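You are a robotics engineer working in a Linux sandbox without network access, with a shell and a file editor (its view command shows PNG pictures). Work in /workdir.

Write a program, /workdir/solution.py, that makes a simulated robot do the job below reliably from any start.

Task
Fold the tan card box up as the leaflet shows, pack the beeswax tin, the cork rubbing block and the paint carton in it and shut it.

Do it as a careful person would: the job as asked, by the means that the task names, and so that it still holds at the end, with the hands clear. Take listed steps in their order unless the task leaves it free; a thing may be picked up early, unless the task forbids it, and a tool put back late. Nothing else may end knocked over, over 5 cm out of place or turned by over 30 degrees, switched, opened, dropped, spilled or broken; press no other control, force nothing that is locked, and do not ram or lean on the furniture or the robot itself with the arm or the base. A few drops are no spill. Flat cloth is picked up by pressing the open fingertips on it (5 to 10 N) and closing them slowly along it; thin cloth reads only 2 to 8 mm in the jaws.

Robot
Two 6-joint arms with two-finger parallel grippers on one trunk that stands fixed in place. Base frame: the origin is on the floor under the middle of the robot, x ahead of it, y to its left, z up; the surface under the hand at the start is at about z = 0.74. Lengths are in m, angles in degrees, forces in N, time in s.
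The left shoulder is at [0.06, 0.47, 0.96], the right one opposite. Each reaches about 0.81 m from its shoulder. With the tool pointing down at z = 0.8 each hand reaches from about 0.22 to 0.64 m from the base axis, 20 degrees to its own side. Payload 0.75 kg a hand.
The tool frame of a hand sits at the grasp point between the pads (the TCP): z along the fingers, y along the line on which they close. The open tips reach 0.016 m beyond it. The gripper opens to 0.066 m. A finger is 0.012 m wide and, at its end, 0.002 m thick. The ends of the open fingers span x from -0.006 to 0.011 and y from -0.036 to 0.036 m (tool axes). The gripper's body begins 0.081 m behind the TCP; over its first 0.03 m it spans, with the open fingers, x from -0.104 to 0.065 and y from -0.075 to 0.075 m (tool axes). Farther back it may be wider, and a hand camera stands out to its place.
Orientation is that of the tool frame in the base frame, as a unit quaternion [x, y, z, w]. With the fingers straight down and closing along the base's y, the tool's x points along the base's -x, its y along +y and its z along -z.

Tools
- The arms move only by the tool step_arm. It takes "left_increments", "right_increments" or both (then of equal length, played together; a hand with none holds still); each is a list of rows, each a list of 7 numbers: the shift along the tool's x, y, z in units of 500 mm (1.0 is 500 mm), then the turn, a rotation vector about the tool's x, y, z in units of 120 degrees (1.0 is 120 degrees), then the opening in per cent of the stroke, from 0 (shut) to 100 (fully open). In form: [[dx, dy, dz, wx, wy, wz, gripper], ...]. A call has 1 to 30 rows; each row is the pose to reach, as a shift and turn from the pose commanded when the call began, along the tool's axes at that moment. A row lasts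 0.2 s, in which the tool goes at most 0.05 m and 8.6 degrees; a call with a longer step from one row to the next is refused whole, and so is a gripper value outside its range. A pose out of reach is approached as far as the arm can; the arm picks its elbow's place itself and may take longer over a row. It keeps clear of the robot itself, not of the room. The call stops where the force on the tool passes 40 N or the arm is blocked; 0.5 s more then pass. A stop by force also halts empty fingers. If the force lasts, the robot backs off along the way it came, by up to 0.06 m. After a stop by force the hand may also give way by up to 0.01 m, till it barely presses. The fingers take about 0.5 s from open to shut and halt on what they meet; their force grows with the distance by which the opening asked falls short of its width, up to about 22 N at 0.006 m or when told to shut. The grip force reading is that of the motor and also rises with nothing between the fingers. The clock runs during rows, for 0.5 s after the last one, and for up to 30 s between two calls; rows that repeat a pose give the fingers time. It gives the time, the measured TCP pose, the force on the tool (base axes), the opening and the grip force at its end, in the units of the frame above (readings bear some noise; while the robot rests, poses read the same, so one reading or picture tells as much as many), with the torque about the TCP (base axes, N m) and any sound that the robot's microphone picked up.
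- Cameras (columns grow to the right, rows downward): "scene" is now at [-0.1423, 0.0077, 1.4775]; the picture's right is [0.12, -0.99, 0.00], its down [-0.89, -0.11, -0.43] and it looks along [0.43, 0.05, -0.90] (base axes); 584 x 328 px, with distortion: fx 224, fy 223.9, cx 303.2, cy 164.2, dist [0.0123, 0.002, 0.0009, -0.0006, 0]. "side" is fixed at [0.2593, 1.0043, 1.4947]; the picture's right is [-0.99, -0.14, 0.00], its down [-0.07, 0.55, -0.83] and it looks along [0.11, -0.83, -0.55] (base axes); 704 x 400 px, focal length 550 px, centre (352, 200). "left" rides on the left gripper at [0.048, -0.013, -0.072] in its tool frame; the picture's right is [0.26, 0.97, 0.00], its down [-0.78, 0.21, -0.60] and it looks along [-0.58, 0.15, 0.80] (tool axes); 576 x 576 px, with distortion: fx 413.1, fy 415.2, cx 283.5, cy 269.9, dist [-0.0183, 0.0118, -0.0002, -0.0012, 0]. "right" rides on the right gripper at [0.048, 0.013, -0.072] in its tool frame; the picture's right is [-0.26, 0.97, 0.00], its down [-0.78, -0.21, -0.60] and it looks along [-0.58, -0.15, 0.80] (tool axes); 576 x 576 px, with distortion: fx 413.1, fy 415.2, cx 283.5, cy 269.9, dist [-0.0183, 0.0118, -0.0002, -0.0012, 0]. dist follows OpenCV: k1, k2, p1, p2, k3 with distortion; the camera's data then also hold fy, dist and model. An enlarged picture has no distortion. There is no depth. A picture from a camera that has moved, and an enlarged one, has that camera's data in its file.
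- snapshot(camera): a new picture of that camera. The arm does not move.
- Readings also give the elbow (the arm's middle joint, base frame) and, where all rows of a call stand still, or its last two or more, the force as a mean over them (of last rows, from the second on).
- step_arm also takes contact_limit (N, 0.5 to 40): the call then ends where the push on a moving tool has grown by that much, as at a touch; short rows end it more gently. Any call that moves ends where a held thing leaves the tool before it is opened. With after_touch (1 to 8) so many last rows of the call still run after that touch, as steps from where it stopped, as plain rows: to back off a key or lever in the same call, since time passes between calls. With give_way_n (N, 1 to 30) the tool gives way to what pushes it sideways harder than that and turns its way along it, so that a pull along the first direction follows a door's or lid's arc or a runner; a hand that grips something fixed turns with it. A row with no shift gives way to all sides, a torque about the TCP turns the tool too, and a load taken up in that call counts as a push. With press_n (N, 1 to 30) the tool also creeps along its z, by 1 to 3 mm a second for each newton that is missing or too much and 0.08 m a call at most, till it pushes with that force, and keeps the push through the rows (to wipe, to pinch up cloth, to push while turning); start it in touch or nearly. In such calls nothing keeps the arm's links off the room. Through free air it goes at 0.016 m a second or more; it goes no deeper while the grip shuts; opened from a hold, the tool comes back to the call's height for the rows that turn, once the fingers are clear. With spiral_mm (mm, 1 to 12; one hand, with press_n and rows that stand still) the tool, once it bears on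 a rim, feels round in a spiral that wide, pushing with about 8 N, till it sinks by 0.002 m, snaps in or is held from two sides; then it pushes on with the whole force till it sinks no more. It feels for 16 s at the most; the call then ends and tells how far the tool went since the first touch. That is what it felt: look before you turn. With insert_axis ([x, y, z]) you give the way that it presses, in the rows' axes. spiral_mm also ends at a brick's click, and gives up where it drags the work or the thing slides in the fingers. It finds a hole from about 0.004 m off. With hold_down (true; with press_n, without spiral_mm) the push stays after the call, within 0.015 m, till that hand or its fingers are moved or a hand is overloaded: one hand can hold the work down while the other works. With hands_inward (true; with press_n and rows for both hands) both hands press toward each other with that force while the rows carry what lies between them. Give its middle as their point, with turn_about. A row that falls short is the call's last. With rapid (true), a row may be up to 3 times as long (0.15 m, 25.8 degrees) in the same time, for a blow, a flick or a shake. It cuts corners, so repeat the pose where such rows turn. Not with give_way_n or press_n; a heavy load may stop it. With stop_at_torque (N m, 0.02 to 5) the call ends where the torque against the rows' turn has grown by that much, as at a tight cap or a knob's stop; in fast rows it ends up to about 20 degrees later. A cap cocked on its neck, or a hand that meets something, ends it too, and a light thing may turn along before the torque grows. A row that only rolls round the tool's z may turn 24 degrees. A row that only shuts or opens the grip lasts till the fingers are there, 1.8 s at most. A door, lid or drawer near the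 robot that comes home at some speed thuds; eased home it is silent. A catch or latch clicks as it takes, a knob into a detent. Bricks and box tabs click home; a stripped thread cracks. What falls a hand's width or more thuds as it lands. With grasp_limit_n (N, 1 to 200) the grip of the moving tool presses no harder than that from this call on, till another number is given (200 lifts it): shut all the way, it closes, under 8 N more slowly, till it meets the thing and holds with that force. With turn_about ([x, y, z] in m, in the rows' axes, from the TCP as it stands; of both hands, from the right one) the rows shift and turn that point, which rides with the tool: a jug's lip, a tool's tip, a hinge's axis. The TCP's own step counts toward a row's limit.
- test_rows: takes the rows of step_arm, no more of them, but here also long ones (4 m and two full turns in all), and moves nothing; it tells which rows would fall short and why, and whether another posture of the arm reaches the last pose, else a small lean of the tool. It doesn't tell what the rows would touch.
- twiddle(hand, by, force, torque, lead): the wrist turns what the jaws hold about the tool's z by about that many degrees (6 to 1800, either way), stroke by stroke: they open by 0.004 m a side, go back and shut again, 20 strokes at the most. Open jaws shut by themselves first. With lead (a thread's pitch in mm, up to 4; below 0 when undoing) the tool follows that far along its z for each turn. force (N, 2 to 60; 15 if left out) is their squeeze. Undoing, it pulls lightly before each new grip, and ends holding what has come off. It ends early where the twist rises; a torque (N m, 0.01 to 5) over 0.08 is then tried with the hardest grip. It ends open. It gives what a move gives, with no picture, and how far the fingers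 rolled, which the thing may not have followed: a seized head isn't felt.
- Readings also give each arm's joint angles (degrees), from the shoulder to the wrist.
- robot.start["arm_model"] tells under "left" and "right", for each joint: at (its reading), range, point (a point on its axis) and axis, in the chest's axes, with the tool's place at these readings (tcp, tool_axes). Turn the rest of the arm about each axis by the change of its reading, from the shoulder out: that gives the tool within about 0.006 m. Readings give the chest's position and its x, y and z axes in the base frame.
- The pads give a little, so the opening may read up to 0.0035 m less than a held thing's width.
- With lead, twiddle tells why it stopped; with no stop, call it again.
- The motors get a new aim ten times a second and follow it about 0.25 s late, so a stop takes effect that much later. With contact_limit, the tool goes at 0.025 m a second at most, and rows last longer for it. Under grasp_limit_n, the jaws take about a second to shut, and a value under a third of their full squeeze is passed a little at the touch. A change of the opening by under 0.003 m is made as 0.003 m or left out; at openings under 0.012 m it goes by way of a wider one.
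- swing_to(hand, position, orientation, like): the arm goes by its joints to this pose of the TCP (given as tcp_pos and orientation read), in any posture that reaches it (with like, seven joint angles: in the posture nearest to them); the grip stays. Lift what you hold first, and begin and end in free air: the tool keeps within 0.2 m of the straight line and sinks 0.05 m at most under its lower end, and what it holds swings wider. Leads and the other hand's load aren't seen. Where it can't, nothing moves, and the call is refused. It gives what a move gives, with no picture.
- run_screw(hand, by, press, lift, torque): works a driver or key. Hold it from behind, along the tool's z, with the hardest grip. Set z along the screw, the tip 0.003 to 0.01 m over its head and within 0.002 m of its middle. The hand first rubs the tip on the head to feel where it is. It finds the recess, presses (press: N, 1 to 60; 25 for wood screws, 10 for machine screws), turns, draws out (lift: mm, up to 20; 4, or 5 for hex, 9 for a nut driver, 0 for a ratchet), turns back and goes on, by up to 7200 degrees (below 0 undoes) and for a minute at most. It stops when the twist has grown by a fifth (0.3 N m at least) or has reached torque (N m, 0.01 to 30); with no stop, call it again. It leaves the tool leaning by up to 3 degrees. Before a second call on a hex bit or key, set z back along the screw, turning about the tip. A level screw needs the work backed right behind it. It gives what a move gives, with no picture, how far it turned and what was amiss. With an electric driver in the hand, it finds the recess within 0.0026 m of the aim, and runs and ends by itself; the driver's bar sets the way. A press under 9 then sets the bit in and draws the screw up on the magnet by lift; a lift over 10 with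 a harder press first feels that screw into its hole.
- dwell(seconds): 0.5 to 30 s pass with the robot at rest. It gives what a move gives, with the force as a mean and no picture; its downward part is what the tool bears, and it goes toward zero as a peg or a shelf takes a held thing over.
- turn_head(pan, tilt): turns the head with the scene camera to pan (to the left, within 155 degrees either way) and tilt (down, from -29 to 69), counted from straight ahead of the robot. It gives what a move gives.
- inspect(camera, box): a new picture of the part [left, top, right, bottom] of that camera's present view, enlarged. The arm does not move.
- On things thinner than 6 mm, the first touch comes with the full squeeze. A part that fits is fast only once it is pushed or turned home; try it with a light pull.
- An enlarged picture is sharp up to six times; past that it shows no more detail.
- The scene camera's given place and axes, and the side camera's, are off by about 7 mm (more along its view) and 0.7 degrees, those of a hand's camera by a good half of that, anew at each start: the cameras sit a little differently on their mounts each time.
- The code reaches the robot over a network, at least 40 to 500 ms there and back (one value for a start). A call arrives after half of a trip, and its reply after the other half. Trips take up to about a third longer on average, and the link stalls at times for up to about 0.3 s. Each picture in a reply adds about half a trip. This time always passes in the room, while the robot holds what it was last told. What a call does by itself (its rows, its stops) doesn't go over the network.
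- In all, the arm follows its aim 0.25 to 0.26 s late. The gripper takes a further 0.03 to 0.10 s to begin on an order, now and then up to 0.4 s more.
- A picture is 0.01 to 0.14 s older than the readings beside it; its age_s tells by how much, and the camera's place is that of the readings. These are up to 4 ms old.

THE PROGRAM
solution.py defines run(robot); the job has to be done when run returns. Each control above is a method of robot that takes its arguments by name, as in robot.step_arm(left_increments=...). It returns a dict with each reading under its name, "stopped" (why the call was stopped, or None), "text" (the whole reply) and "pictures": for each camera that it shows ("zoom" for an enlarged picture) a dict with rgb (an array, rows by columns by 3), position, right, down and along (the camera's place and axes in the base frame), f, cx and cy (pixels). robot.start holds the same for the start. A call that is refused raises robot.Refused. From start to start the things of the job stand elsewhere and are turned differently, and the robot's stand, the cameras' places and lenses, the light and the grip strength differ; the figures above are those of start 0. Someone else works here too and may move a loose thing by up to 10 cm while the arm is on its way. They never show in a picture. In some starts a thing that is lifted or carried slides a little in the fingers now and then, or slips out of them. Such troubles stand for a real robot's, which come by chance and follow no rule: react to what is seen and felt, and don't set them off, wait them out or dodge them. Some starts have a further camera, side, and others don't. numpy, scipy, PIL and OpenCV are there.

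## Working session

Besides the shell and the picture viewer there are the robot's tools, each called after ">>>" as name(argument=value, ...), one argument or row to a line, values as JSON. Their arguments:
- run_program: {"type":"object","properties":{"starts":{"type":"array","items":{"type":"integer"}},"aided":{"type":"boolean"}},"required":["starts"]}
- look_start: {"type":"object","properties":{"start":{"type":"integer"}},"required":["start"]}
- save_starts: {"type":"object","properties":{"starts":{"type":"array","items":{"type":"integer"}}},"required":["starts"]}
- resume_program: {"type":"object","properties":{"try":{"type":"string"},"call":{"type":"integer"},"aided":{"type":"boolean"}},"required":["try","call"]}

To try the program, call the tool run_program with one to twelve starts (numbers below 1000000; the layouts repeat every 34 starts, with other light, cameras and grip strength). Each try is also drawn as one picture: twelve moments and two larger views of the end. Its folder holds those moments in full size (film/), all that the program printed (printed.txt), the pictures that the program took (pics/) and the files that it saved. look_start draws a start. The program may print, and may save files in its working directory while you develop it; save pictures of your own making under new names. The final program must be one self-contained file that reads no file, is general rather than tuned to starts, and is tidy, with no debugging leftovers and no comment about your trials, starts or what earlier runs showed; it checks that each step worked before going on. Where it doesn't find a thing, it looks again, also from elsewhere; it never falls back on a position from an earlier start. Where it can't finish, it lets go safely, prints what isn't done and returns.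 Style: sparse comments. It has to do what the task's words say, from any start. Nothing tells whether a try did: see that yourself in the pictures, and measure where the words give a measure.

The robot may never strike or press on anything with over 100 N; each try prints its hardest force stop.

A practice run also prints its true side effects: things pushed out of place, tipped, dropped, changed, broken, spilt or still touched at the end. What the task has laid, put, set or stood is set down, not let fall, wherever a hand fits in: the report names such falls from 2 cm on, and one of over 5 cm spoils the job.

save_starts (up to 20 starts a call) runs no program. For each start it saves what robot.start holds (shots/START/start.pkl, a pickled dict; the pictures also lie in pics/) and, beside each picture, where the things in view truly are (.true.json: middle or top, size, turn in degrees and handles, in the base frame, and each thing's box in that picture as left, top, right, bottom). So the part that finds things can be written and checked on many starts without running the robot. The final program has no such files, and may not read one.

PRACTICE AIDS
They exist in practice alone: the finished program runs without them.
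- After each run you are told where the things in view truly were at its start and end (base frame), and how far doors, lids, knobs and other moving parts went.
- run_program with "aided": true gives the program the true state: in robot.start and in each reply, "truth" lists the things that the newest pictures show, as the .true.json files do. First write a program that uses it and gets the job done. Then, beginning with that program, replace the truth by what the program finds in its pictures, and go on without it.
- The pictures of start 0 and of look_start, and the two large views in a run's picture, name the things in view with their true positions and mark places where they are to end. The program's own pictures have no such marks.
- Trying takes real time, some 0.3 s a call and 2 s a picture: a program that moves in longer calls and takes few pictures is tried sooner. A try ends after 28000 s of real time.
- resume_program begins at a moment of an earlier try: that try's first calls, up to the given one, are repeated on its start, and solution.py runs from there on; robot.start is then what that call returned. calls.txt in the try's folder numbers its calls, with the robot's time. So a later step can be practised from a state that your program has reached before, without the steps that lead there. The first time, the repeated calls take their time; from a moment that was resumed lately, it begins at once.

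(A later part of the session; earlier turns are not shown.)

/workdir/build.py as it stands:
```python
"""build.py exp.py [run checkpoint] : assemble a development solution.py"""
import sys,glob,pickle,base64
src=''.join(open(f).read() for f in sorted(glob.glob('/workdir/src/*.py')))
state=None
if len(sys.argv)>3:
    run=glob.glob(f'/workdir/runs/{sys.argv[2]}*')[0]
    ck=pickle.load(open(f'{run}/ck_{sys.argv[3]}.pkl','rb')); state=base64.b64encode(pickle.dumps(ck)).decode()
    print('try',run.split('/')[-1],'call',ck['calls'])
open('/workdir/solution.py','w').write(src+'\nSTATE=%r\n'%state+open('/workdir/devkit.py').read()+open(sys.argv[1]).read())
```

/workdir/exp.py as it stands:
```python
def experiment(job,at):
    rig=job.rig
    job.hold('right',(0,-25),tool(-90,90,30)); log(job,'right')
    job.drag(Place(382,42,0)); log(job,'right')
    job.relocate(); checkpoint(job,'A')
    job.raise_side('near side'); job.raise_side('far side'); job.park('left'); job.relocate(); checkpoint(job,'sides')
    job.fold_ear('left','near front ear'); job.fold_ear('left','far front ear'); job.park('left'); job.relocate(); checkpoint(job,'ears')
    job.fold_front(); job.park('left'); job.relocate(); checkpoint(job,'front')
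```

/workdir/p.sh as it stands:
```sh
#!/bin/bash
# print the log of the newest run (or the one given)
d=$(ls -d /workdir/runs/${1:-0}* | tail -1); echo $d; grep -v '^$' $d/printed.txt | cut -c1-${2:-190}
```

```bash
cd /workdir && ./p.sh
```

```text
/workdir/runs/028_start7
 r goal [ -0. -25.   2.] miss [-1.4 -2.4  1.1] w45.0 F [-1. -4. 19.] box 383,-2,741,1 
dragged r goal [-3.1 24.1  2.1] miss [ 0.5 -1.9  1.8] w45.0 F [ 1. -7. 13.] box 381,46,741,1 
 r goal [ -1.3 -28.    1.9] miss [-0.1  0.6  1.9] w45.0 F [-0.  4. 15.] box 380,47,741,1 
relocate (382.3, 40.7, 0.2 deg) (382.9, 39.5, 0.3 deg) 368 box 380,47,741,1 
== checkpoint A 42 t70 box 380,47,741,1 
outer [-143.1   61.6    0.4] l goal [-109.9   65.     0.6] miss [-0.3  1.5  2.5] w65.9 F [-2.  7. 14.] box 380,46,741,1 
shut ff10 [-80.1  61.7   3.1] [-139.5   61.5    0.4] l goal [-109.8   65.     0.9] miss [-0.   1.6  0.8] w59.4 F [-10.   8.  18.] box 380,46,741,1 
up g57.7 ff8 l goal [-104.8   65.    16.8] miss [-1.8  0.9  0.1] w52.6 F [-20.  13.  24.] box 381,46,741,0 RS=36
off l goal [-130.9   65.7   72. ] miss [ 0.1 -0.5 -1.6] w65.9 F [  6. -10.  -3.] box 381,46,741,0 RS=17
under l goal [-109.2   60.     3.4] miss [-0.1  1.2 -0.1] w65.9 F [-5. 11.  7.] box 381,46,741,0 RS=17
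over l goal [-33.   60.   35.9] miss [-0.5 -0.2  0.8] w65.9 F [-11.   9.   8.] box 381,45,741,0 RS=136 RFE=-2 RBE=-2
held l goal [-33.   60.   35.9] miss [ 0.7 -0.1 -0.4] w65.9 F [-8.  5.  7.] box 381,45,741,0 RS=139 RFE=-9 RBE=-9
held l goal [-33.   60.   35.9] miss [ 1.1 -0.3 -0.8] w65.9 F [-6.  5.  7.] box 382,45,741,0 RS=140 RFE=-11 RBE=-11
held l goal [-33.   60.   35.9] miss [ 1.5 -0.6 -1. ] w65.9 F [-5.  4.  7.] box 382,45,741,0 RS=140 RFE=-12 RBE=-12
back l goal [-76.6  60.9  83.5] miss [-1.4 -0.3 -1.4] w65.9 F [-1.  2. -6.] box 382,45,741,0 RS=84
outer [143.4  60.7   0. ] l goal [109.9  65.    0.6] miss [0.6 0.7 2.1] w64.8 F [-1. -0. 14.] box 382,45,741,0 RS=84
shut ff12 [82.  61.5  2.9] [141.5  61.6   0.2] l goal [109.8  65.    0.5] miss [2.  1.6 1. ] w59.5 F [16. -6. 18.] box 382,45,741,0 RS=84
stopped: stopped in row 3 (right hand): the force on the tool passed its limit at 40 N (the reading
up g57.7 ff0 l goal [113.4  66.4   8.2] miss [0. 0. 0.] w51.5 F [-13.  11.   3.] box 381,46,741,1 RS=83
off l goal [138.9  65.3  64. ] miss [ 2.2  0.7 -3. ] w65.4 F [ 16. -13.  -3.] box 381,46,741,1 RS=83
outer [142.5  59.5   0. ] l goal [109.9  65.    0.6] miss [-0.3 -0.6  2.1] w65.0 F [-18.  15.  13.] box 381,46,741,1 RS=83
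shut ff13 [79.7 59.7  3.1] [139.6  60.1   0.3] l goal [109.8  65.    0.5] miss [-0.2 -0.1  1.2] w60.0 F [17. -8. 17.] box 381,45,741,1 RS=83
up g57.7 ff7 l goal [104.8  65.   16.4] miss [-1.   1.1 -0.4] w51.5 F [17. -7. 14.] box 377,44,741,2 LS=37 RS=83
off l goal [127.4  65.9  71. ] miss [-0.1 -0.7 -2.2] w65.9 F [-12.  10.   1.] box 374,44,741,2 LS=18 RS=83
under l goal [108.2  60.   10.8] miss [ 0.8  0.5 -0.2] w65.4 F [-4.  3.  7.] box 374,44,741,2 LS=18 RS=83
over l goal [33.  60.  35.9] miss [-4.1  0.5 -7.9] w65.9 F [13. -9. -4.] box 321,24,741,16 LS=21 RS=83
held l goal [33.  60.  35.9] miss [-5.8 -0.8 -5. ] w65.9 F [ 6. -4. -4.] box 321,24,741,16 LS=20 RS=83
held l goal [33.  60.  35.9] miss [-5.5 -1.4 -3.2] w65.9 F [ 4. -3. -3.] box 321,24,741,16 LS=20 RS=83
held l goal [33.  60.  35.9] miss [-5.2 -2.  -1.1] w65.9 F [ 3. -2. -1.] box 321,24,741,16 LS=20 RS=83
back l goal [75.2 59.4 81.9] miss [ 1.2 -0.4 -1.8] w65.9 F [-4.  1. -5.] box 321,24,741,16 LS=20 RS=83
relocate (382.3, 38.0, -0.2 deg) (371.3, 25.7, 3.5 deg) 50 box 319,24,741,16 LS=20 RS=83
== checkpoint sides 95 t234 box 319,24,741,16 LS=20 RS=83
over l goal [-68.5  60.1  38.1] miss [-1.3 -0.1 -1.2] w0.0 F [-5.  9.  3.] box 319,24,741,16 LS=20 RS=83
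held l goal [-68.5  60.1  38.1] miss [-0.9 -2.5 -0.8] w0.0 F [-2.  4.  2.] box 319,24,741,16 LS=20 RS=83
back l goal [-67.9 106.2  78.2] miss [ 0.2  0.6 -2.6] w0.0 F [-2.  3. -6.] box 319,24,741,16 LS=20 RS=83
stopped: stopped in row 2 (left hand): the force on the tool passed its limit at 40 N (the readings
over l goal [125.3  60.1  31.5] miss [ 0.3 -0.6 -1.6] w0.0 F [-12.  10.   1.] box 319,24,741,16 LS=20 RS=83
held l goal [125.3  60.1  31.5] miss [ 1.3 -2.3 -1.6] w0.0 F [-5.  6.  1.] box 319,24,741,16 LS=20 RS=83
back l goal [125.1 106.2  72.1] miss [ 1.2 -2.1  0.2] w0.0 F [-3.  1. -5.] box 319,24,741,16 LS=20 RS=83
relocate (371.3, 25.7, 3.5 deg) (371.4, 26.0, 3.5 deg) 52 box 319,24,741,16 LS=20 RS=83
== checkpoint ears 111 t283 box 319,24,741,16 LS=20 RS=83
squeeze l goal [  5.  155.2   8.9] miss [-0.3 -8.2  1.9] w65.8 F [-5.  6.  4.] box 315,26,741,16 LS=20 RS=82
lifted l goal [  5.  136.8  68.3] miss [-3.  -9.  -1.8] w65.8 F [-1.  1. -6.] box 315,26,741,17 LS=20 RS=82
off l goal [ 10.4 155.7  99.5] miss [-0.1 -1.1 -0.3] w65.8 F [ 1. -2. -6.] box 315,26,741,17 LS=20 RS=82
squeeze l goal [  5.  155.2   9.1] miss [ 1.1 -7.6  2. ] w65.8 F [-7.  6.  2.] box 314,25,741,17 LS=20 RS=82
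lifted l goal [  5.  136.8  68.5] miss [-2.1 -7.1 -1.5] w65.8 F [-2.  2. -6.] box 314,25,741,17 LS=20 RS=82
off l goal [ 12.6 156.8  99.8] miss [ 1.1  1.  -0.7] w65.8 F [-0. -0. -6.] box 314,25,741,17 LS=20 RS=82
squeeze l goal [  5.  155.2   9.2] miss [-0.8 -8.1  1.1] w65.8 F [-6.  6.  3.] box 313,17,741,18 LS=20 RS=82
lifted l goal [  5.  136.8  68.6] miss [-4.5 -8.1 -1.3] w65.8 F [-1.  1. -7.] box 313,16,741,18 LS=20 RS=82
off l goal [ 13.7 154.9  99.6] miss [-3.5 -0.5 -0.3] w65.8 F [ 1. -0. -6.] box 313,16,741,18 LS=20 RS=82
stopped: stopped in row 7 (left hand): the force on the tool passed its limit at 40 N (the readings
under l goal [ 10.6 192.1   4.8] miss [0. 0. 0.] w0.0 F [ 1. -2.  1.] box 311,18,741,18 LS=20 RS=82
front [24.6  2.7] l goal [  5.  175.6  34.5] miss [-3.3 -1.7 -2.5] w0.0 F [-1.  3. -6.] box 311,18,741,18 LS=20 RS=82
front [57.3  6.4] l goal [  5.  135.4  75.3] miss [-3.7 -1.  -2.1] w12.0 F [-2.  3. -6.] box 311,18,741,18 LS=20 RS=82
front [90. 10.] l goal [  5.  100.1  70.8] miss [-5.5  0.6 -4.8] w59.7 F [-6.  7.  2.] box 311,18,741,18 LS=20 RS=82
bend 25.0 l goal [ 5.  84.5 62.2] miss [-6.7  1.5 -6.8] w59.7 F [-6.  7.  3.] box 311,18,741,18 LS=20 RS=82
bend 40.0 l goal [ 5.  69.3 50.7] miss [ -6.2   5.4 -10. ] w46.7 F [-5.  7.  3.] box 311,18,741,18 LS=20 RS=82
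bend 55.0 l goal [ 5.  68.4 35.9] miss [-4.4  3.4 -7.3] w43.7 F [-6.  7.  2.] box 311,18,741,18 LS=20 RS=82
bend 70.0 l goal [ 5.  72.7 24.5] miss [-5.9  4.4 -7.5] w31.7 F [-6.  9.  2.] box 311,18,741,18 LS=20 RS=82
bend 80.0 l goal [ 5.  77.6 19. ] miss [-6.7  3.9 -7.8] w21.8 F [-6.  8.  2.] box 311,18,741,18 LS=20 RS=82
bend 90.0 l goal [ 5.  83.4 16.1] miss [-5.8  3.9 -7.8] w10.7 F [-6.  9.  3.] box 311,18,741,18 LS=20 RS=82
pinched l goal [ 5.  83.4 16.1] miss [-4.8  3.6 -7.2] w0.0 F [-2.  2. -6.] box 311,18,741,18 LS=20 RS=82
open l goal [ 5.  83.4 16.1] miss [-3.7  2.2 -6.5] w30.1 F [ 1. -3. -4.] box 311,18,741,18 LS=20 RS=82
relocate (338.8, 47.6, 2.7 deg) (325.2, 48.8, 3.6 deg) 38 box 311,18,741,18 LS=20 RS=82
== checkpoint front 166 t362 box 311,18,741,18 LS=20 RS=82
```

```bash
cd /workdir && ls && wc -l src/*.py devkit.py exp.py build.py dry.py && cat src/a_base.py src/b_arm.py src/c_box.py
```

```text
006_start1.fit
006_start4.fit
build.py
dev.py
devkit.py
dry.py
exp.py
geo.py
kin.py
kin_c.py
last.sh
lib.py
lib0.py
m.png
m1.png
mont.py
p.sh
pics
rect.py
rect_raw.png
runs
shots
solution.py
src
start0
sysid.py
sysid2.py
sysid3.py
sysid4.py
t1.py
t2.py
t3.py
t4.py
t5.py
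t6.py
t7.py
t8.py
tab.py
vis0.py
   66 src/a_base.py
   97 src/b_arm.py
   22 src/c_box.py
   97 src/c_vision.py
   91 src/d_rig.py
  123 src/e_survey.py
  291 src/f_job.py
   73 devkit.py
    8 exp.py
    9 build.py
   75 dry.py
  952 total
import cv2
import numpy as np
from scipy.ndimage import map_coordinates
from scipy.optimize import least_squares
from scipy.spatial.transform import Rotation

# Lengths are in mm. The box frame lies on the table under the middle of the
# box's floor: Y points to the front wall, X to the side away from the robot.
TABLE = 740.0
CARD = 3.0
TIP = 16.0
STROKE = 66.0
HANDS = ("left", "right")
EX, EY, EZ = np.eye(3)


class Failed(Exception):
    pass


def vec(*a):
    return np.array(a, float)


def unit(v):
    return np.asarray(v, float) / np.linalg.norm(v)


def expm(w):
    return cv2.Rodrigues(np.asarray(w, float))[0]


def logm(R):
    return Rotation.from_matrix(R).as_rotvec()


def rot(axis, deg):
    return expm(unit(axis) * np.radians(deg))


def frame(z, y):
    z = unit(z)
    y = unit(y - z * (z @ y))
    return np.column_stack([np.cross(y, z), y, z])


def polar(r, deg):
    return r * np.cos(np.radians(deg)), r * np.sin(np.radians(deg))


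class Place:
    """A pose on the table."""

    def __init__(self, x, y, yaw):
        self.x, self.y, self.yaw = x, y, yaw
        self.o, self.R = vec(x, y, TABLE), rot(EZ, yaw)

    def world(self, p):
        return np.asarray(p, float) @ self.R.T + self.o

    def local(self, p):
        return (np.asarray(p, float) - self.o) @ self.R

    def __str__(self):
        return "(%.1f, %.1f, %.1f deg)" % (self.x, self.y, self.yaw)


class Arm:
    """Kinematics of one arm, with its joint offsets and friction."""

    USED = [0, 1, 3, 4, 5, 6]
    FRICTION = vec(0.16, 1.13, 0.42, 0.12, 0.2, 0.11)
    SAG = vec(0, -0.5, 0.04, 0, -0.1, 0)
    WEIGHT = vec(21, 15)
    STIFFNESS = vec(150, 240, 300, 60, 80, 10) * 1000

    def __init__(self, name, start):
        m = start["arm_model"][name]
        chest = vec(*start["chest position"]) * 1000
        self.name = name
        self.at = np.radians(m["at"])[self.USED]
        self.range = np.radians(m["range"])[self.USED]
        self.points = np.array(m["point"])[self.USED] * 1000 + chest
        self.axes = np.array([unit(m["axis"][i]) for i in self.USED])
        self.tcp = vec(*m["tcp"]) * 1000 + chest
        self.tool = Rotation.from_matrix(np.array(m["tool_axes"]).T).as_matrix()
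        self.calib = np.zeros(15)
        self.bias = np.zeros(6)
        self.way = np.zeros(6)
        self.read(start)
        self.aim = self.reading
        self.goal = self.pose()
        self.gap = min(self.width, STROKE)

    def fk(self, q):
        R, t, axes, points = np.eye(3), np.zeros(3), [], []
        for a, c, d in zip(self.axes, self.points, q - self.at):
            axes.append(R @ a)
            points.append(R @ c + t)
            Q = expm(a * d)
            t, R = t + R @ (c - Q @ c), R @ Q
        p, axes = R @ self.tcp + t, np.array(axes)
        return p, R @ self.tool, np.vstack([np.cross(axes, p - points).T, axes.T])

    def true_fk(self, q, calib=None, lever=None):
        c = self.calib if calib is None else calib
        lever = self.fk(q)[2][2] if lever is None else lever
        d = c[:6].copy()
        d[[1, 2, 4]] += c[6:9] * (lever[[1, 2, 4]] + (500, 290, 0)) / 1000
        p, R, J = self.fk(q + d)
        return p + TIP * R[:, 2], R, J

    def ik(self, tip, R, q):
        """Joint readings at which the fingertips truly lie at this pose, and the miss."""
        w = vec(1, 1, 1, 200, 200, 200)
        for _ in range(40):
            p, Q, J = self.true_fk(q)
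            e = np.r_[tip - TIP * R[:, 2] - p + TIP * Q[:, 2], logm(R @ Q.T)] * w
            if np.abs(e).max() < 0.03:
                break
            J = J * w[:, None]
            step = np.linalg.solve(J.T @ J + 30 * np.eye(6), J.T @ e)
            q = q + step * min(1, 0.3 / np.abs(step).max())
            q = np.clip(q, self.range[:, 0] + 0.04, self.range[:, 1] - 0.04)
        return q, np.linalg.norm(e)

    def read(self, reply):
        pos = vec(*reply[self.name + "_tcp_pos"]) * 1000
        R = Rotation.from_quat(reply[self.name + "_orientation"]).as_matrix()
        q = np.radians(reply[self.name + "_joint angles"])[self.USED]
        p, Q, J = self.fk(q)
        w = vec(20, 20, 20, 1600, 1600, 1600)
        e = np.r_[pos - p, logm(R @ Q.T)] * w
        A = np.vstack([J * w[:, None], np.eye(6) * 2000])
        self.q = q + np.linalg.lstsq(A, np.r_[e, np.zeros(6)], rcond=None)[0]
        self.reading = pos, R
        self.width = reply[self.name + "_gripper_width"] * 1000

    def pose(self):
        return self.true_fk(self.q)[:2]

    def lag(self, J, force=None):
        """By how much the joints stay behind their aims. Their friction grows with the load they bear."""
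        torque = np.zeros(6) if force is None else J[:3].T @ force
        reach = -0.0027 * (J[2, 1] + 480) * np.eye(6)[1]
        borne = np.ones(6)
        borne[1:3] = np.clip(np.abs(1 + torque[1:3] / (self.WEIGHT * J[2, 1:3])), 0.2, 1.5)
        friction = self.way * borne * (self.FRICTION + reach)
        return np.radians(friction + self.SAG - reach) + self.bias + torque / self.STIFFNESS

    def aims(self, path):
        """Poses to command, so that the arm follows the path in spite of its friction."""
        q, out = self.q, []
        for tip, R, gap, force in path:
            nxt, miss = self.ik(tip, R, q)
            if miss > 12:
                raise Failed("the %s hand can't reach %s" % (self.name, tip.round()))
            self.way = np.clip(self.way + (nxt - q) / np.radians(0.15), -1, 1)
            q, J = nxt, self.fk(nxt)[2]
            out.append((*self.fk(q + self.lag(J, force))[:2], gap))
        self.wanted = q
        return out



# Each panel's parent, the way it points on the flat blank, and how far out its crease lies.
CREASES = {
    "front": (None, EY, 86.6), "top": ("front", EY, 135.5), "inner": ("top", EY, 142.4),
    "back": (None, -EY, 86.6), "lid": ("back", -EY, 135.5), "flap": ("lid", -EY, 298.5)}
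for _name, _out in (("far", EX), ("near", -EX)):
    CREASES[_name + " side"] = None, _out, 91.5
    CREASES[_name + " front ear"] = _name + " side", EY, 83.3
    CREASES[_name + " back ear"] = _name + " side", -EY, 83.2
    CREASES[_name + " wing"] = "lid", _out, 87.0


def folded(panel, points, angles):
    """Where points of the flat blank lie once the creases have these angles."""
    p = np.asarray(points, float)
    while panel:
        parent, out, distance = CREASES[panel]
        crease = out * distance + EZ * CARD / 2
        p = (p - crease) @ rot(np.cross(out, EZ), angles.get(panel, 0)).T + crease
        panel = parent
    return p
```

```bash
cd /workdir && cat src/d_rig.py src/f_job.py
```

```text
def tool(look, point=0.0, lean=0.0):
    """Tool axes: its camera faces the bearing `look`, its fingers lean toward the bearing `point`."""
    R = rot(EZ, look) @ np.diag([-1.0, 1, -1])
    return rot(vec(*polar(1, point - 90), 0), lean) @ R


class Rig:
    """Moves the fingertips along paths given in the base frame."""

    def __init__(self, robot):
        self.robot = robot
        self.arms = {h: Arm(h, robot.start) for h in HANDS}
        self.reply = robot.start

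    def take(self, reply):
        self.reply = reply
        for arm in self.arms.values():
            arm.read(reply)

    def path(self, hand, *stations, step=25.0, turn=6.0):
        """Straight lines through stations (tip, axes, gap, force); what is None stays as it was."""
        arm = self.arms[hand]
        (p, R), gap, out = arm.goal, arm.gap, []
        for station in stations:
            p1, R1, gap1, force = (*station, None, None, None)[:4]
            p1, R1 = p if p1 is None else p1, R if R1 is None else R1
            gap = gap if gap1 is None else gap1
            w = logm(R.T @ R1)
            n = max(1, int(np.ceil(max(np.linalg.norm(p1 - p) / step, np.degrees(np.linalg.norm(w)) / turn))))
            out += [(p + (p1 - p) * k / n, R @ expm(w * k / n), gap, force) for k in range(1, n + 1)]
            p, R = p1, R1
        return out

    def send(self, aims, **options):
        count = max(map(len, aims.values()))
        aims = {h: a + a[-1:] * (count - len(a)) for h, a in aims.items()}
        last, rows = {h: (*self.arms[h].aim, self.arms[h].gap) for h in aims}, []
        for k in range(count):
            turns = {h: logm(last[h][1].T @ aims[h][k][1]) for h in aims}
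            n = 1 + int(max(max(np.linalg.norm(aims[h][k][0] - last[h][0]) / 48,
                                np.degrees(np.linalg.norm(turns[h])) / 8.3) for h in aims))
            for t in np.arange(1, n + 1) / n:
                rows.append({h: (last[h][0] + (aims[h][k][0] - last[h][0]) * t,
                                 last[h][1] @ expm(turns[h] * t), aims[h][k][2]) for h in aims})
            last = rows[-1]
        for k in range(0, len(rows), 30):
            part, call = rows[k:k + 30], {}
            for h in aims:
                p0, R0 = self.arms[h].aim
                call[h + "_increments"] = [
                    [*(R0.T @ (p - p0) / 500).tolist(), *(np.degrees(logm(R0.T @ R)) / 120).tolist(),
                     float(np.clip(gap / STROKE * 100, 0, 100))] for p, R, gap in (row[h] for row in part)]
            self.take(self.robot.step_arm(**call, **options))
            for h in aims:
                self.arms[h].aim, self.arms[h].gap = part[-1][h][:2], part[-1][h][2]
            if self.reply["stopped"]:
                for h in aims:
                    self.arms[h].aim = self.arms[h].reading
                    self.arms[h].goal = self.arms[h].pose()
                print("stopped:", self.reply["stopped"][:90])
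                return False
        return True

    def play(self, paths, **options):
        aims = {h: self.arms[h].aims(path) for h, path in paths.items()}
        for h, path in paths.items():
            self.arms[h].goal = path[-1][:2]
        return self.send(aims, **options)

    def move(self, hand, *stations, step=25.0, turn=6.0, **options):
        return self.play({hand: self.path(hand, *stations, step=step, turn=turn)}, **options)

    def miss(self, hand):
        arm = self.arms[hand]
        return arm.pose()[0] - arm.goal[0]

    def settle(self, hand, within=1.5, tries=3):
        """In free air: correct what the friction left over."""
        arm = self.arms[hand]
        for _ in range(tries):
            if np.linalg.norm(self.miss(hand)) < within:
                break
            short = arm.wanted - arm.q
            lagging = (short * arm.way > 0) & (np.abs(arm.way) > 0.6)
            arm.bias = np.clip(arm.bias + 0.6 * short * lagging, -0.012, 0.012)
            self.move(hand, (None,))

    def look(self, camera):
        return View(self.robot.snapshot(camera=camera)["pictures"][camera])


class Job:
    def __init__(self, robot):
        self.rig = Rig(robot)
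        self.survey = Survey(self.rig)
        self.box = None

    def park(self, *hands):
        paths = {}
        for h in hands:
            tip = self.rig.arms[h].goal[0]
            side = 1 if h == "left" else -1
            paths[h] = self.rig.path(h, (vec(tip[0], tip[1], max(tip[2], TABLE + 130)),),
                                     (vec(320, side * 400, 970), tool(-side * 40)), step=40, turn=8)
        self.rig.play(paths)

    def calibrate(self):
        rig, survey = self.rig, self.survey
        box = guess = survey.find_blank()
        if box is None:
            raise Failed("the box's blank was not found")
        P, N = box.world(survey.P), survey.N @ box.R.T
        view = survey.zoom(P)
        view.pose = view.align(P, N, (6, 3, 2))[0]
        views = [("scene", view)]
        for hand, side in (("left", 1), ("right", -1)):
            for x, y, z, look, point, lean in ((-40, 110, 190, -50, 0, 0), (-50, 60, 120, 25, -90, 25),
                                               (30, 150, 110, -130, -150, 25), (0, 120, 90, -85, -90, 10),
                                               (-10, 30, 130, 80, -60, 40), (-70, 40, 100, -20, 0, 20)):
                tip = vec(min(box.x, 340) + x, side * max(side * box.y + y - 20, -40 + y), TABLE + z)
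                rig.move(hand, (tip, tool(side * look, side * point, lean), STROKE), step=40, turn=8)
                view = survey.hand_view(hand)
                P, N = box.world(survey.P), survey.N @ box.R.T
                first = not any(name == hand for name, _ in views)
                turns = [(0, 0, 0)] + first * [(0.05, 0, 0), (-0.05, 0, 0), (0, 0.05, 0), (0, -0.05, 0)]
                pose, count = max((view.align(P, N, (50, 30, 20, 12, 8, 5, 3), t) for t in turns), key=lambda r: r[1])
                print(hand, count)
                if count > 70:
                    view.pose = pose
                    views.append((hand, view))
                    if first:
                        self.readjust(views, box, guess)
            self.park(hand)
        self.box, shares = survey.adjust(views, box, guess)
        print(guess, self.box, np.round(shares, 2))

    def readjust(self, views, box, guess):
        self.survey.adjust(views, box, guess)

    def at(self, point, R, grip=(5, 0, 0), gap=None, force=None):
        """A station that puts the tool's point `grip` on a point of the box frame."""
        R = self.box.R @ R
        force = None if force is None else self.box.R @ np.asarray(force, float)
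        return self.box.world(point) - R @ np.asarray(grip, float), R, gap, force

    def spot(self, hand, grip=(5, 0, 0)):
        """Where a point of the tool is in the box frame."""
        p, R = self.rig.arms[hand].pose()
        return self.box.local(p + R @ np.asarray(grip, float))

    def hold(self, hand, point, R, gap=45, force=17):
        """Press the box's floor on the table with the open fingertips."""
        rig, point = self.rig, vec(*point, CARD)
        rig.move(hand, self.at(point + 80 * EZ, R, (0, 0, 0), gap), step=40, turn=8)
        rig.move(hand, self.at(point + 6 * EZ, R, (0, 0, 0)), step=15)
        rig.settle(hand)
        rig.move(hand, self.at(point - EZ, R, (0, 0, 0), force=-force * EZ), step=3)
        self.held = hand, self.box, rig.arms[hand].pose()

    def brace(self, push=(0, 0, 0), force=17):
        """Let the holding hand meet a push that is about to come."""
        hand = self.held[0]
        tip, R = self.rig.arms[hand].pose()
        self.rig.move(hand, (tip - 2 * EZ, None, None, -self.box.R @ np.asarray(push, float) - force * EZ))

    def let_go(self, hand, height=70):
        tip = self.rig.arms[hand].pose()[0]
        self.rig.move(hand, (tip + 5 * EZ,), (tip + height * EZ,))

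    def follow(self):
        """The box goes with the fingertips that hold it."""
        hand, box, (p0, R0) = self.held
        p, R = self.rig.arms[hand].pose()
        turn = np.degrees(logm(R @ R0.T)[2])
        self.box = Place(*(p + rot(EZ, turn) @ (box.o - p0))[:2], box.yaw + turn)

    def drag(self, place, force=15):
        hand, box, (p, R) = self.held
        goal = place.world(box.local(p))
        push = force * (0.4 * unit(goal - p) - EZ)
        self.rig.move(hand, (p - EZ, R, None, push), (goal - EZ, place.R @ box.R.T @ R, None, push), step=12, turn=3)
        log(self, hand, 'dragged')
        self.brace()
        self.follow()

    def relocate(self):
        box, count = self.survey.track_blank(self.survey.table_view(), self.box, (12, 8, 5, 3, 2))
        print('relocate', self.box, box, count, tstr(self.rig.reply))
        self.box = box
        self.held = self.held[0], box, self.rig.arms[self.held[0]].pose()

    def pry(self, hand, panel, edge, upright, angle, press=20, shove=6):
        """One fingertip stands beside the crease while the other drags the panel's edge up."""
        rig, arm, out = self.rig, self.rig.arms[hand], CREASES[panel][1]
        edge, half = vec(*edge, 0), vec(0, np.sign(upright[:, 1] @ out) / 2, 0)
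        outer, inner = 5 * EX + STROKE * half, 5 * EX - STROKE * half

        def leaned(angle):
            return rot(np.cross(out, EZ), angle) @ upright

        spot = edge + 2.5 * out
        rig.move(hand, self.at(spot + 75 * EZ, leaned(-4.5), outer, STROKE), step=40, turn=8)
        rig.move(hand, self.at(spot + 6 * EZ, leaned(-4.5), outer), step=15)
        rig.settle(hand)
        rig.move(hand, self.at(spot - 2 * EZ, leaned(-4.5), outer, force=-5 * EZ), step=3)
        table = self.spot(hand, outer)[2]
        log(self, hand, 'outer %s' % self.spot(hand, outer))
        foot = spot - STROKE * out + (table + CARD - 1) * EZ
        rig.move(hand, self.at(foot, leaned(-2.6), inner, force=-press * EZ))
        push = -press * EZ - shove * out
        rig.move(hand, *[(None, None, 56, -press * EZ)] * 3, (None, None, 56, self.box.R @ push))
        width = arm.width
        log(self, hand, 'shut ff%.0f %s %s' % (rig.reply[hand + '_finger_force'], self.spot(hand, 5 * EX - width * half), self.spot(hand, 5 * EX + width * half)))
        foot += 3 * out
        path = []
        for a in np.linspace(0, angle, 9)[1:]:
            span = folded(panel, edge, {panel: a}) - foot * (1, 1, 0) - CARD * EZ
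            gap, lean = np.linalg.norm(span), np.degrees(np.arctan2(span[2], span @ out))
            path.append(self.at(foot, leaned(lean), 5 * EX - gap * half, gap - 8, push))
        rig.move(hand, *path)
        log(self, hand, 'up g%.1f ff%.0f' % (gap, rig.reply[hand + '_finger_force']))
        rig.take(rig.robot.dwell(seconds=6))
        self.back_off(hand, out, leaned(10))

    def back_off(self, hand, out, R):
        tip, out = self.rig.arms[hand].pose()[0], self.box.R @ out
        self.rig.move(hand, (tip + 4 * EZ,), (tip + 10 * EZ + 4 * out,), (tip + 18 * EZ + 10 * out, None, STROKE),
                      (tip + 25 * out + 55 * EZ, self.box.R @ R))
        log(self, hand, 'off')

    def curl(self, hand, panel, edge, upright, over, press=16):
        """Bend a raised panel further by closing the fingers, one of which stands on its parent."""
        rig, (_, out, distance) = self.rig, CREASES[panel]
        edge, half = vec(*edge, 0), vec(0, np.sign(upright[:, 1] @ out) / 2, 0)
        foot = edge - (edge @ out - distance + 33) * out + CARD * EZ
        start = self.angle(panel)

        def station(a, lift=0, force=0, wider=0):
            span = folded(panel, edge - 11 * out, {panel: a}) - foot
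            gap, lean = np.linalg.norm(span), np.degrees(np.arctan2(span[2], span @ out))
            R = rot(np.cross(out, EZ), min(lean, 54)) @ upright
            gap = min(gap + wider, STROKE)
            return self.at(foot + lift * EZ, R, 5 * EX - gap * half, gap - (force > 0) * 1.5, -force * EZ)

        rig.move(hand, station(start - 20, 60, wider=20), step=40, turn=8)
        rig.move(hand, station(start - 20, 5, wider=20))
        rig.settle(hand)
        rig.move(hand, station(start - 20, -1, press, 20))
        log(self, hand, 'seat')
        for a in np.linspace(start, over, 5)[1:]:
            rig.move(hand, *[station(b, -1, press) for b in (a - 12, a)])
            log(self, hand, 'a%d' % a)
        rig.take(rig.robot.dwell(seconds=10))
        log(self, hand, 'held')
        rig.move(hand, *[station(a, 4, 0, 3) for a in np.linspace(over, 60, 7)], station(60, 60, 0, 10))
        log(self, hand, 'off')

    def raise_side(self, name, over=139):
        rig, out = self.rig, CREASES[name][1]
        s, y = out[0], 60
        upright, grip = tool(90, -90, 15), (0, -33 * s, 0)
        self.brace(-3 * out)
        for _ in range(3):
            if self.angle(name) > 7:
                break
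            self.pry("left", name, (140.3 * s, y), tool(90), 40)
        self.follow()

        def station(angle, force=0, off=0):
            lean = 16 if s > 0 else np.interp(angle, (25, 60), (4, 16))
            pad = rot(EY, s * (lean + 6)) @ EZ
            if angle < 84 - lean:
                corner = folded(name, (140.3 * s, y, -off), {name: angle})
                point = corner - min(12, max(corner[2] - 1, 0)) * pad + off * out
            else:
                point = folded(name, (128.3 * s, y, -off), {name: angle})
            push = rot(EY, -s * angle) @ (EZ - out * (angle < 45)) * force
            return self.at(point, rot(EY, s * lean) @ upright, grip, force=push)

        start = self.angle(name)
        tip, R, _, _ = station(start, off=4)
        rig.move("left", (tip + 45 * EZ, R), (tip, R))
        rig.settle("left")
        log(self, "left", 'under')
        rig.move("left", *[station(a, 4) for a in np.linspace(start, over, 14)])
        log(self, "left", 'over')
        for _ in range(3):
            rig.take(rig.robot.dwell(seconds=12))
            log(self, "left", 'held')
        rig.move("left", *[station(a, off=3) for a in np.linspace(over - 10, 70, 8)])
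        self.let_go("left", 40)
        log(self, "left", 'back')
        self.brace()
        self.follow()

    def fold_ear(self, hand, name, over=143):
        rig, (side, out, distance) = self.rig, CREASES[name]
        s, way = CREASES[side][1][0], out[1]
        R, lean = tool(90 * way, -90 * way, 18), self.angle(side)

        def station(a, off=0, lift=0):
            point = folded(name, (138.3 * s, way * (distance + 36), -8 - off), {side: lean, name: a})
            return self.at(point + lift * EZ, R, (4, 0, -13), 0)

        start = min(self.angle(name), 60) - 10
        rig.move(hand, station(start, 6, 45), step=40, turn=8)
        rig.move(hand, station(start, 6))
        rig.settle(hand)
        rig.move(hand, *[station(a) for a in np.linspace(start, over, 14)])
        log(self, hand, 'over')
        rig.take(rig.robot.dwell(seconds=10))
        log(self, hand, 'held')
        rig.move(hand, *[station(a, 2) for a in np.linspace(over - 10, 70, 6)], station(70, 2, 40))
        log(self, hand, 'back')

    def lift_end(self, hand, panel, length, R, grip, angle, squeeze=9):
        """Press a fingertip against the end of a chain of panels and drag it up till its first crease gives."""
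        rig, out = self.rig, CREASES[panel][1]
        end = length * out
        self.brace(-0.5 * squeeze * out)
        rig.move(hand, self.at(end + 3 * out + 60 * EZ, R, grip, STROKE), step=40, turn=8)
        rig.move(hand, self.at(end + 3 * out + 7 * EZ, R, grip), step=15)
        rig.settle(hand)
        rig.move(hand, self.at(end + 2 * out - 2 * EZ, R, grip, force=-3 * EZ), step=3)
        level = self.spot(hand, grip)[2] * EZ
        rig.move(hand, self.at(end + level - 1.5 * out, R, grip, force=-2 * EZ - squeeze * out))
        log(self, hand, 'squeeze')
        path = []
        for a in np.linspace(0, angle, 9)[1:]:
            force = rot(np.cross(out, EZ), a) @ (2 * EZ - squeeze * out)
            path.append(self.at(folded(panel, end - 1.5 * out, {panel: a}) + level, R, grip, force=force))
        rig.move(hand, *path)
        log(self, hand, 'lifted')
        rig.take(rig.robot.dwell(seconds=5))
        tip = rig.arms[hand].pose()[0]
        rig.move(hand, (tip + self.box.R @ (28 * out),), (tip + self.box.R @ (35 * out + 30 * EZ),))
        self.brace()
        self.follow()
        log(self, hand, 'off')

    def fold_front(self):
        rig = self.rig
        for _ in range(3):
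            if self.angle("front") > 7:
                break
            self.lift_end("left", "front", 188.7, rot(EX, -14) @ tool(0), (5, 33, 0), 36)

        def station(front, bend, off=0, force=0):
            angles, way = {"front": front, "top": bend, "inner": bend}, front + 2 * bend
            lean = np.interp(way, (70, 130, 180, 225, 265), (42, 35, 30, 12, 0))
            if way < 115 - lean:
                corner = folded("inner", (0, 188.7, -off), angles)
                point = corner - min(12, max(corner[2] - 2, 0)) * (rot(EX, 25 - lean) @ EZ) + off * EY
            else:
                point = folded("inner", (0, 176.7, -off), angles)
            gap = min(np.interp(way, (60, 110, 160, 180), (0, 60, 60, 50)),
                      STROKE if way < 150 else (88.5 - point[1]) / np.cos(np.radians(lean)))
            push = rot(EX, way) @ (EZ - EY * (way < 50)) * force
            return self.at(point, rot(EX, -lean) @ tool(0), (5, -gap / 2 - np.interp(way, (150, 200), (1.5, 0)), 0), gap, push)

        front, bend = self.angle("front"), self.angle("top")
        self.brace(-3 * EY)
        tip, R, gap, _ = station(front, bend, 5)
        rig.move("left", (tip + 40 * EZ + 10 * EY, R, gap), (tip, R), step=30, turn=8)
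        rig.settle("left")
        log(self, "left", 'under')
        for part in np.array_split(np.c_[np.linspace(front, 90, 12), np.linspace(bend, 10, 12)], 3):
            rig.move("left", *[station(f, b, force=2.5) for f, b in part])
            log(self, "left", 'front %s' % part[-1])
        shot(self, cam='scene')
        for part in np.array_split(np.linspace(15, 90, 16), 6):
            rig.move("left", *[station(90, b, force=4 * (b < 45)) for b in part])
            log(self, "left", 'bend %s' % part[-1])
        rig.move("left", *[(None, None, 0)] * 3)
        log(self, "left", 'pinched')
        rig.look("left")
        rig.move("left", *[(None, None, 30)] * 2)
        log(self, "left", 'open')
        self.let_go("left", 80)
        self.brace()
        self.follow()
```

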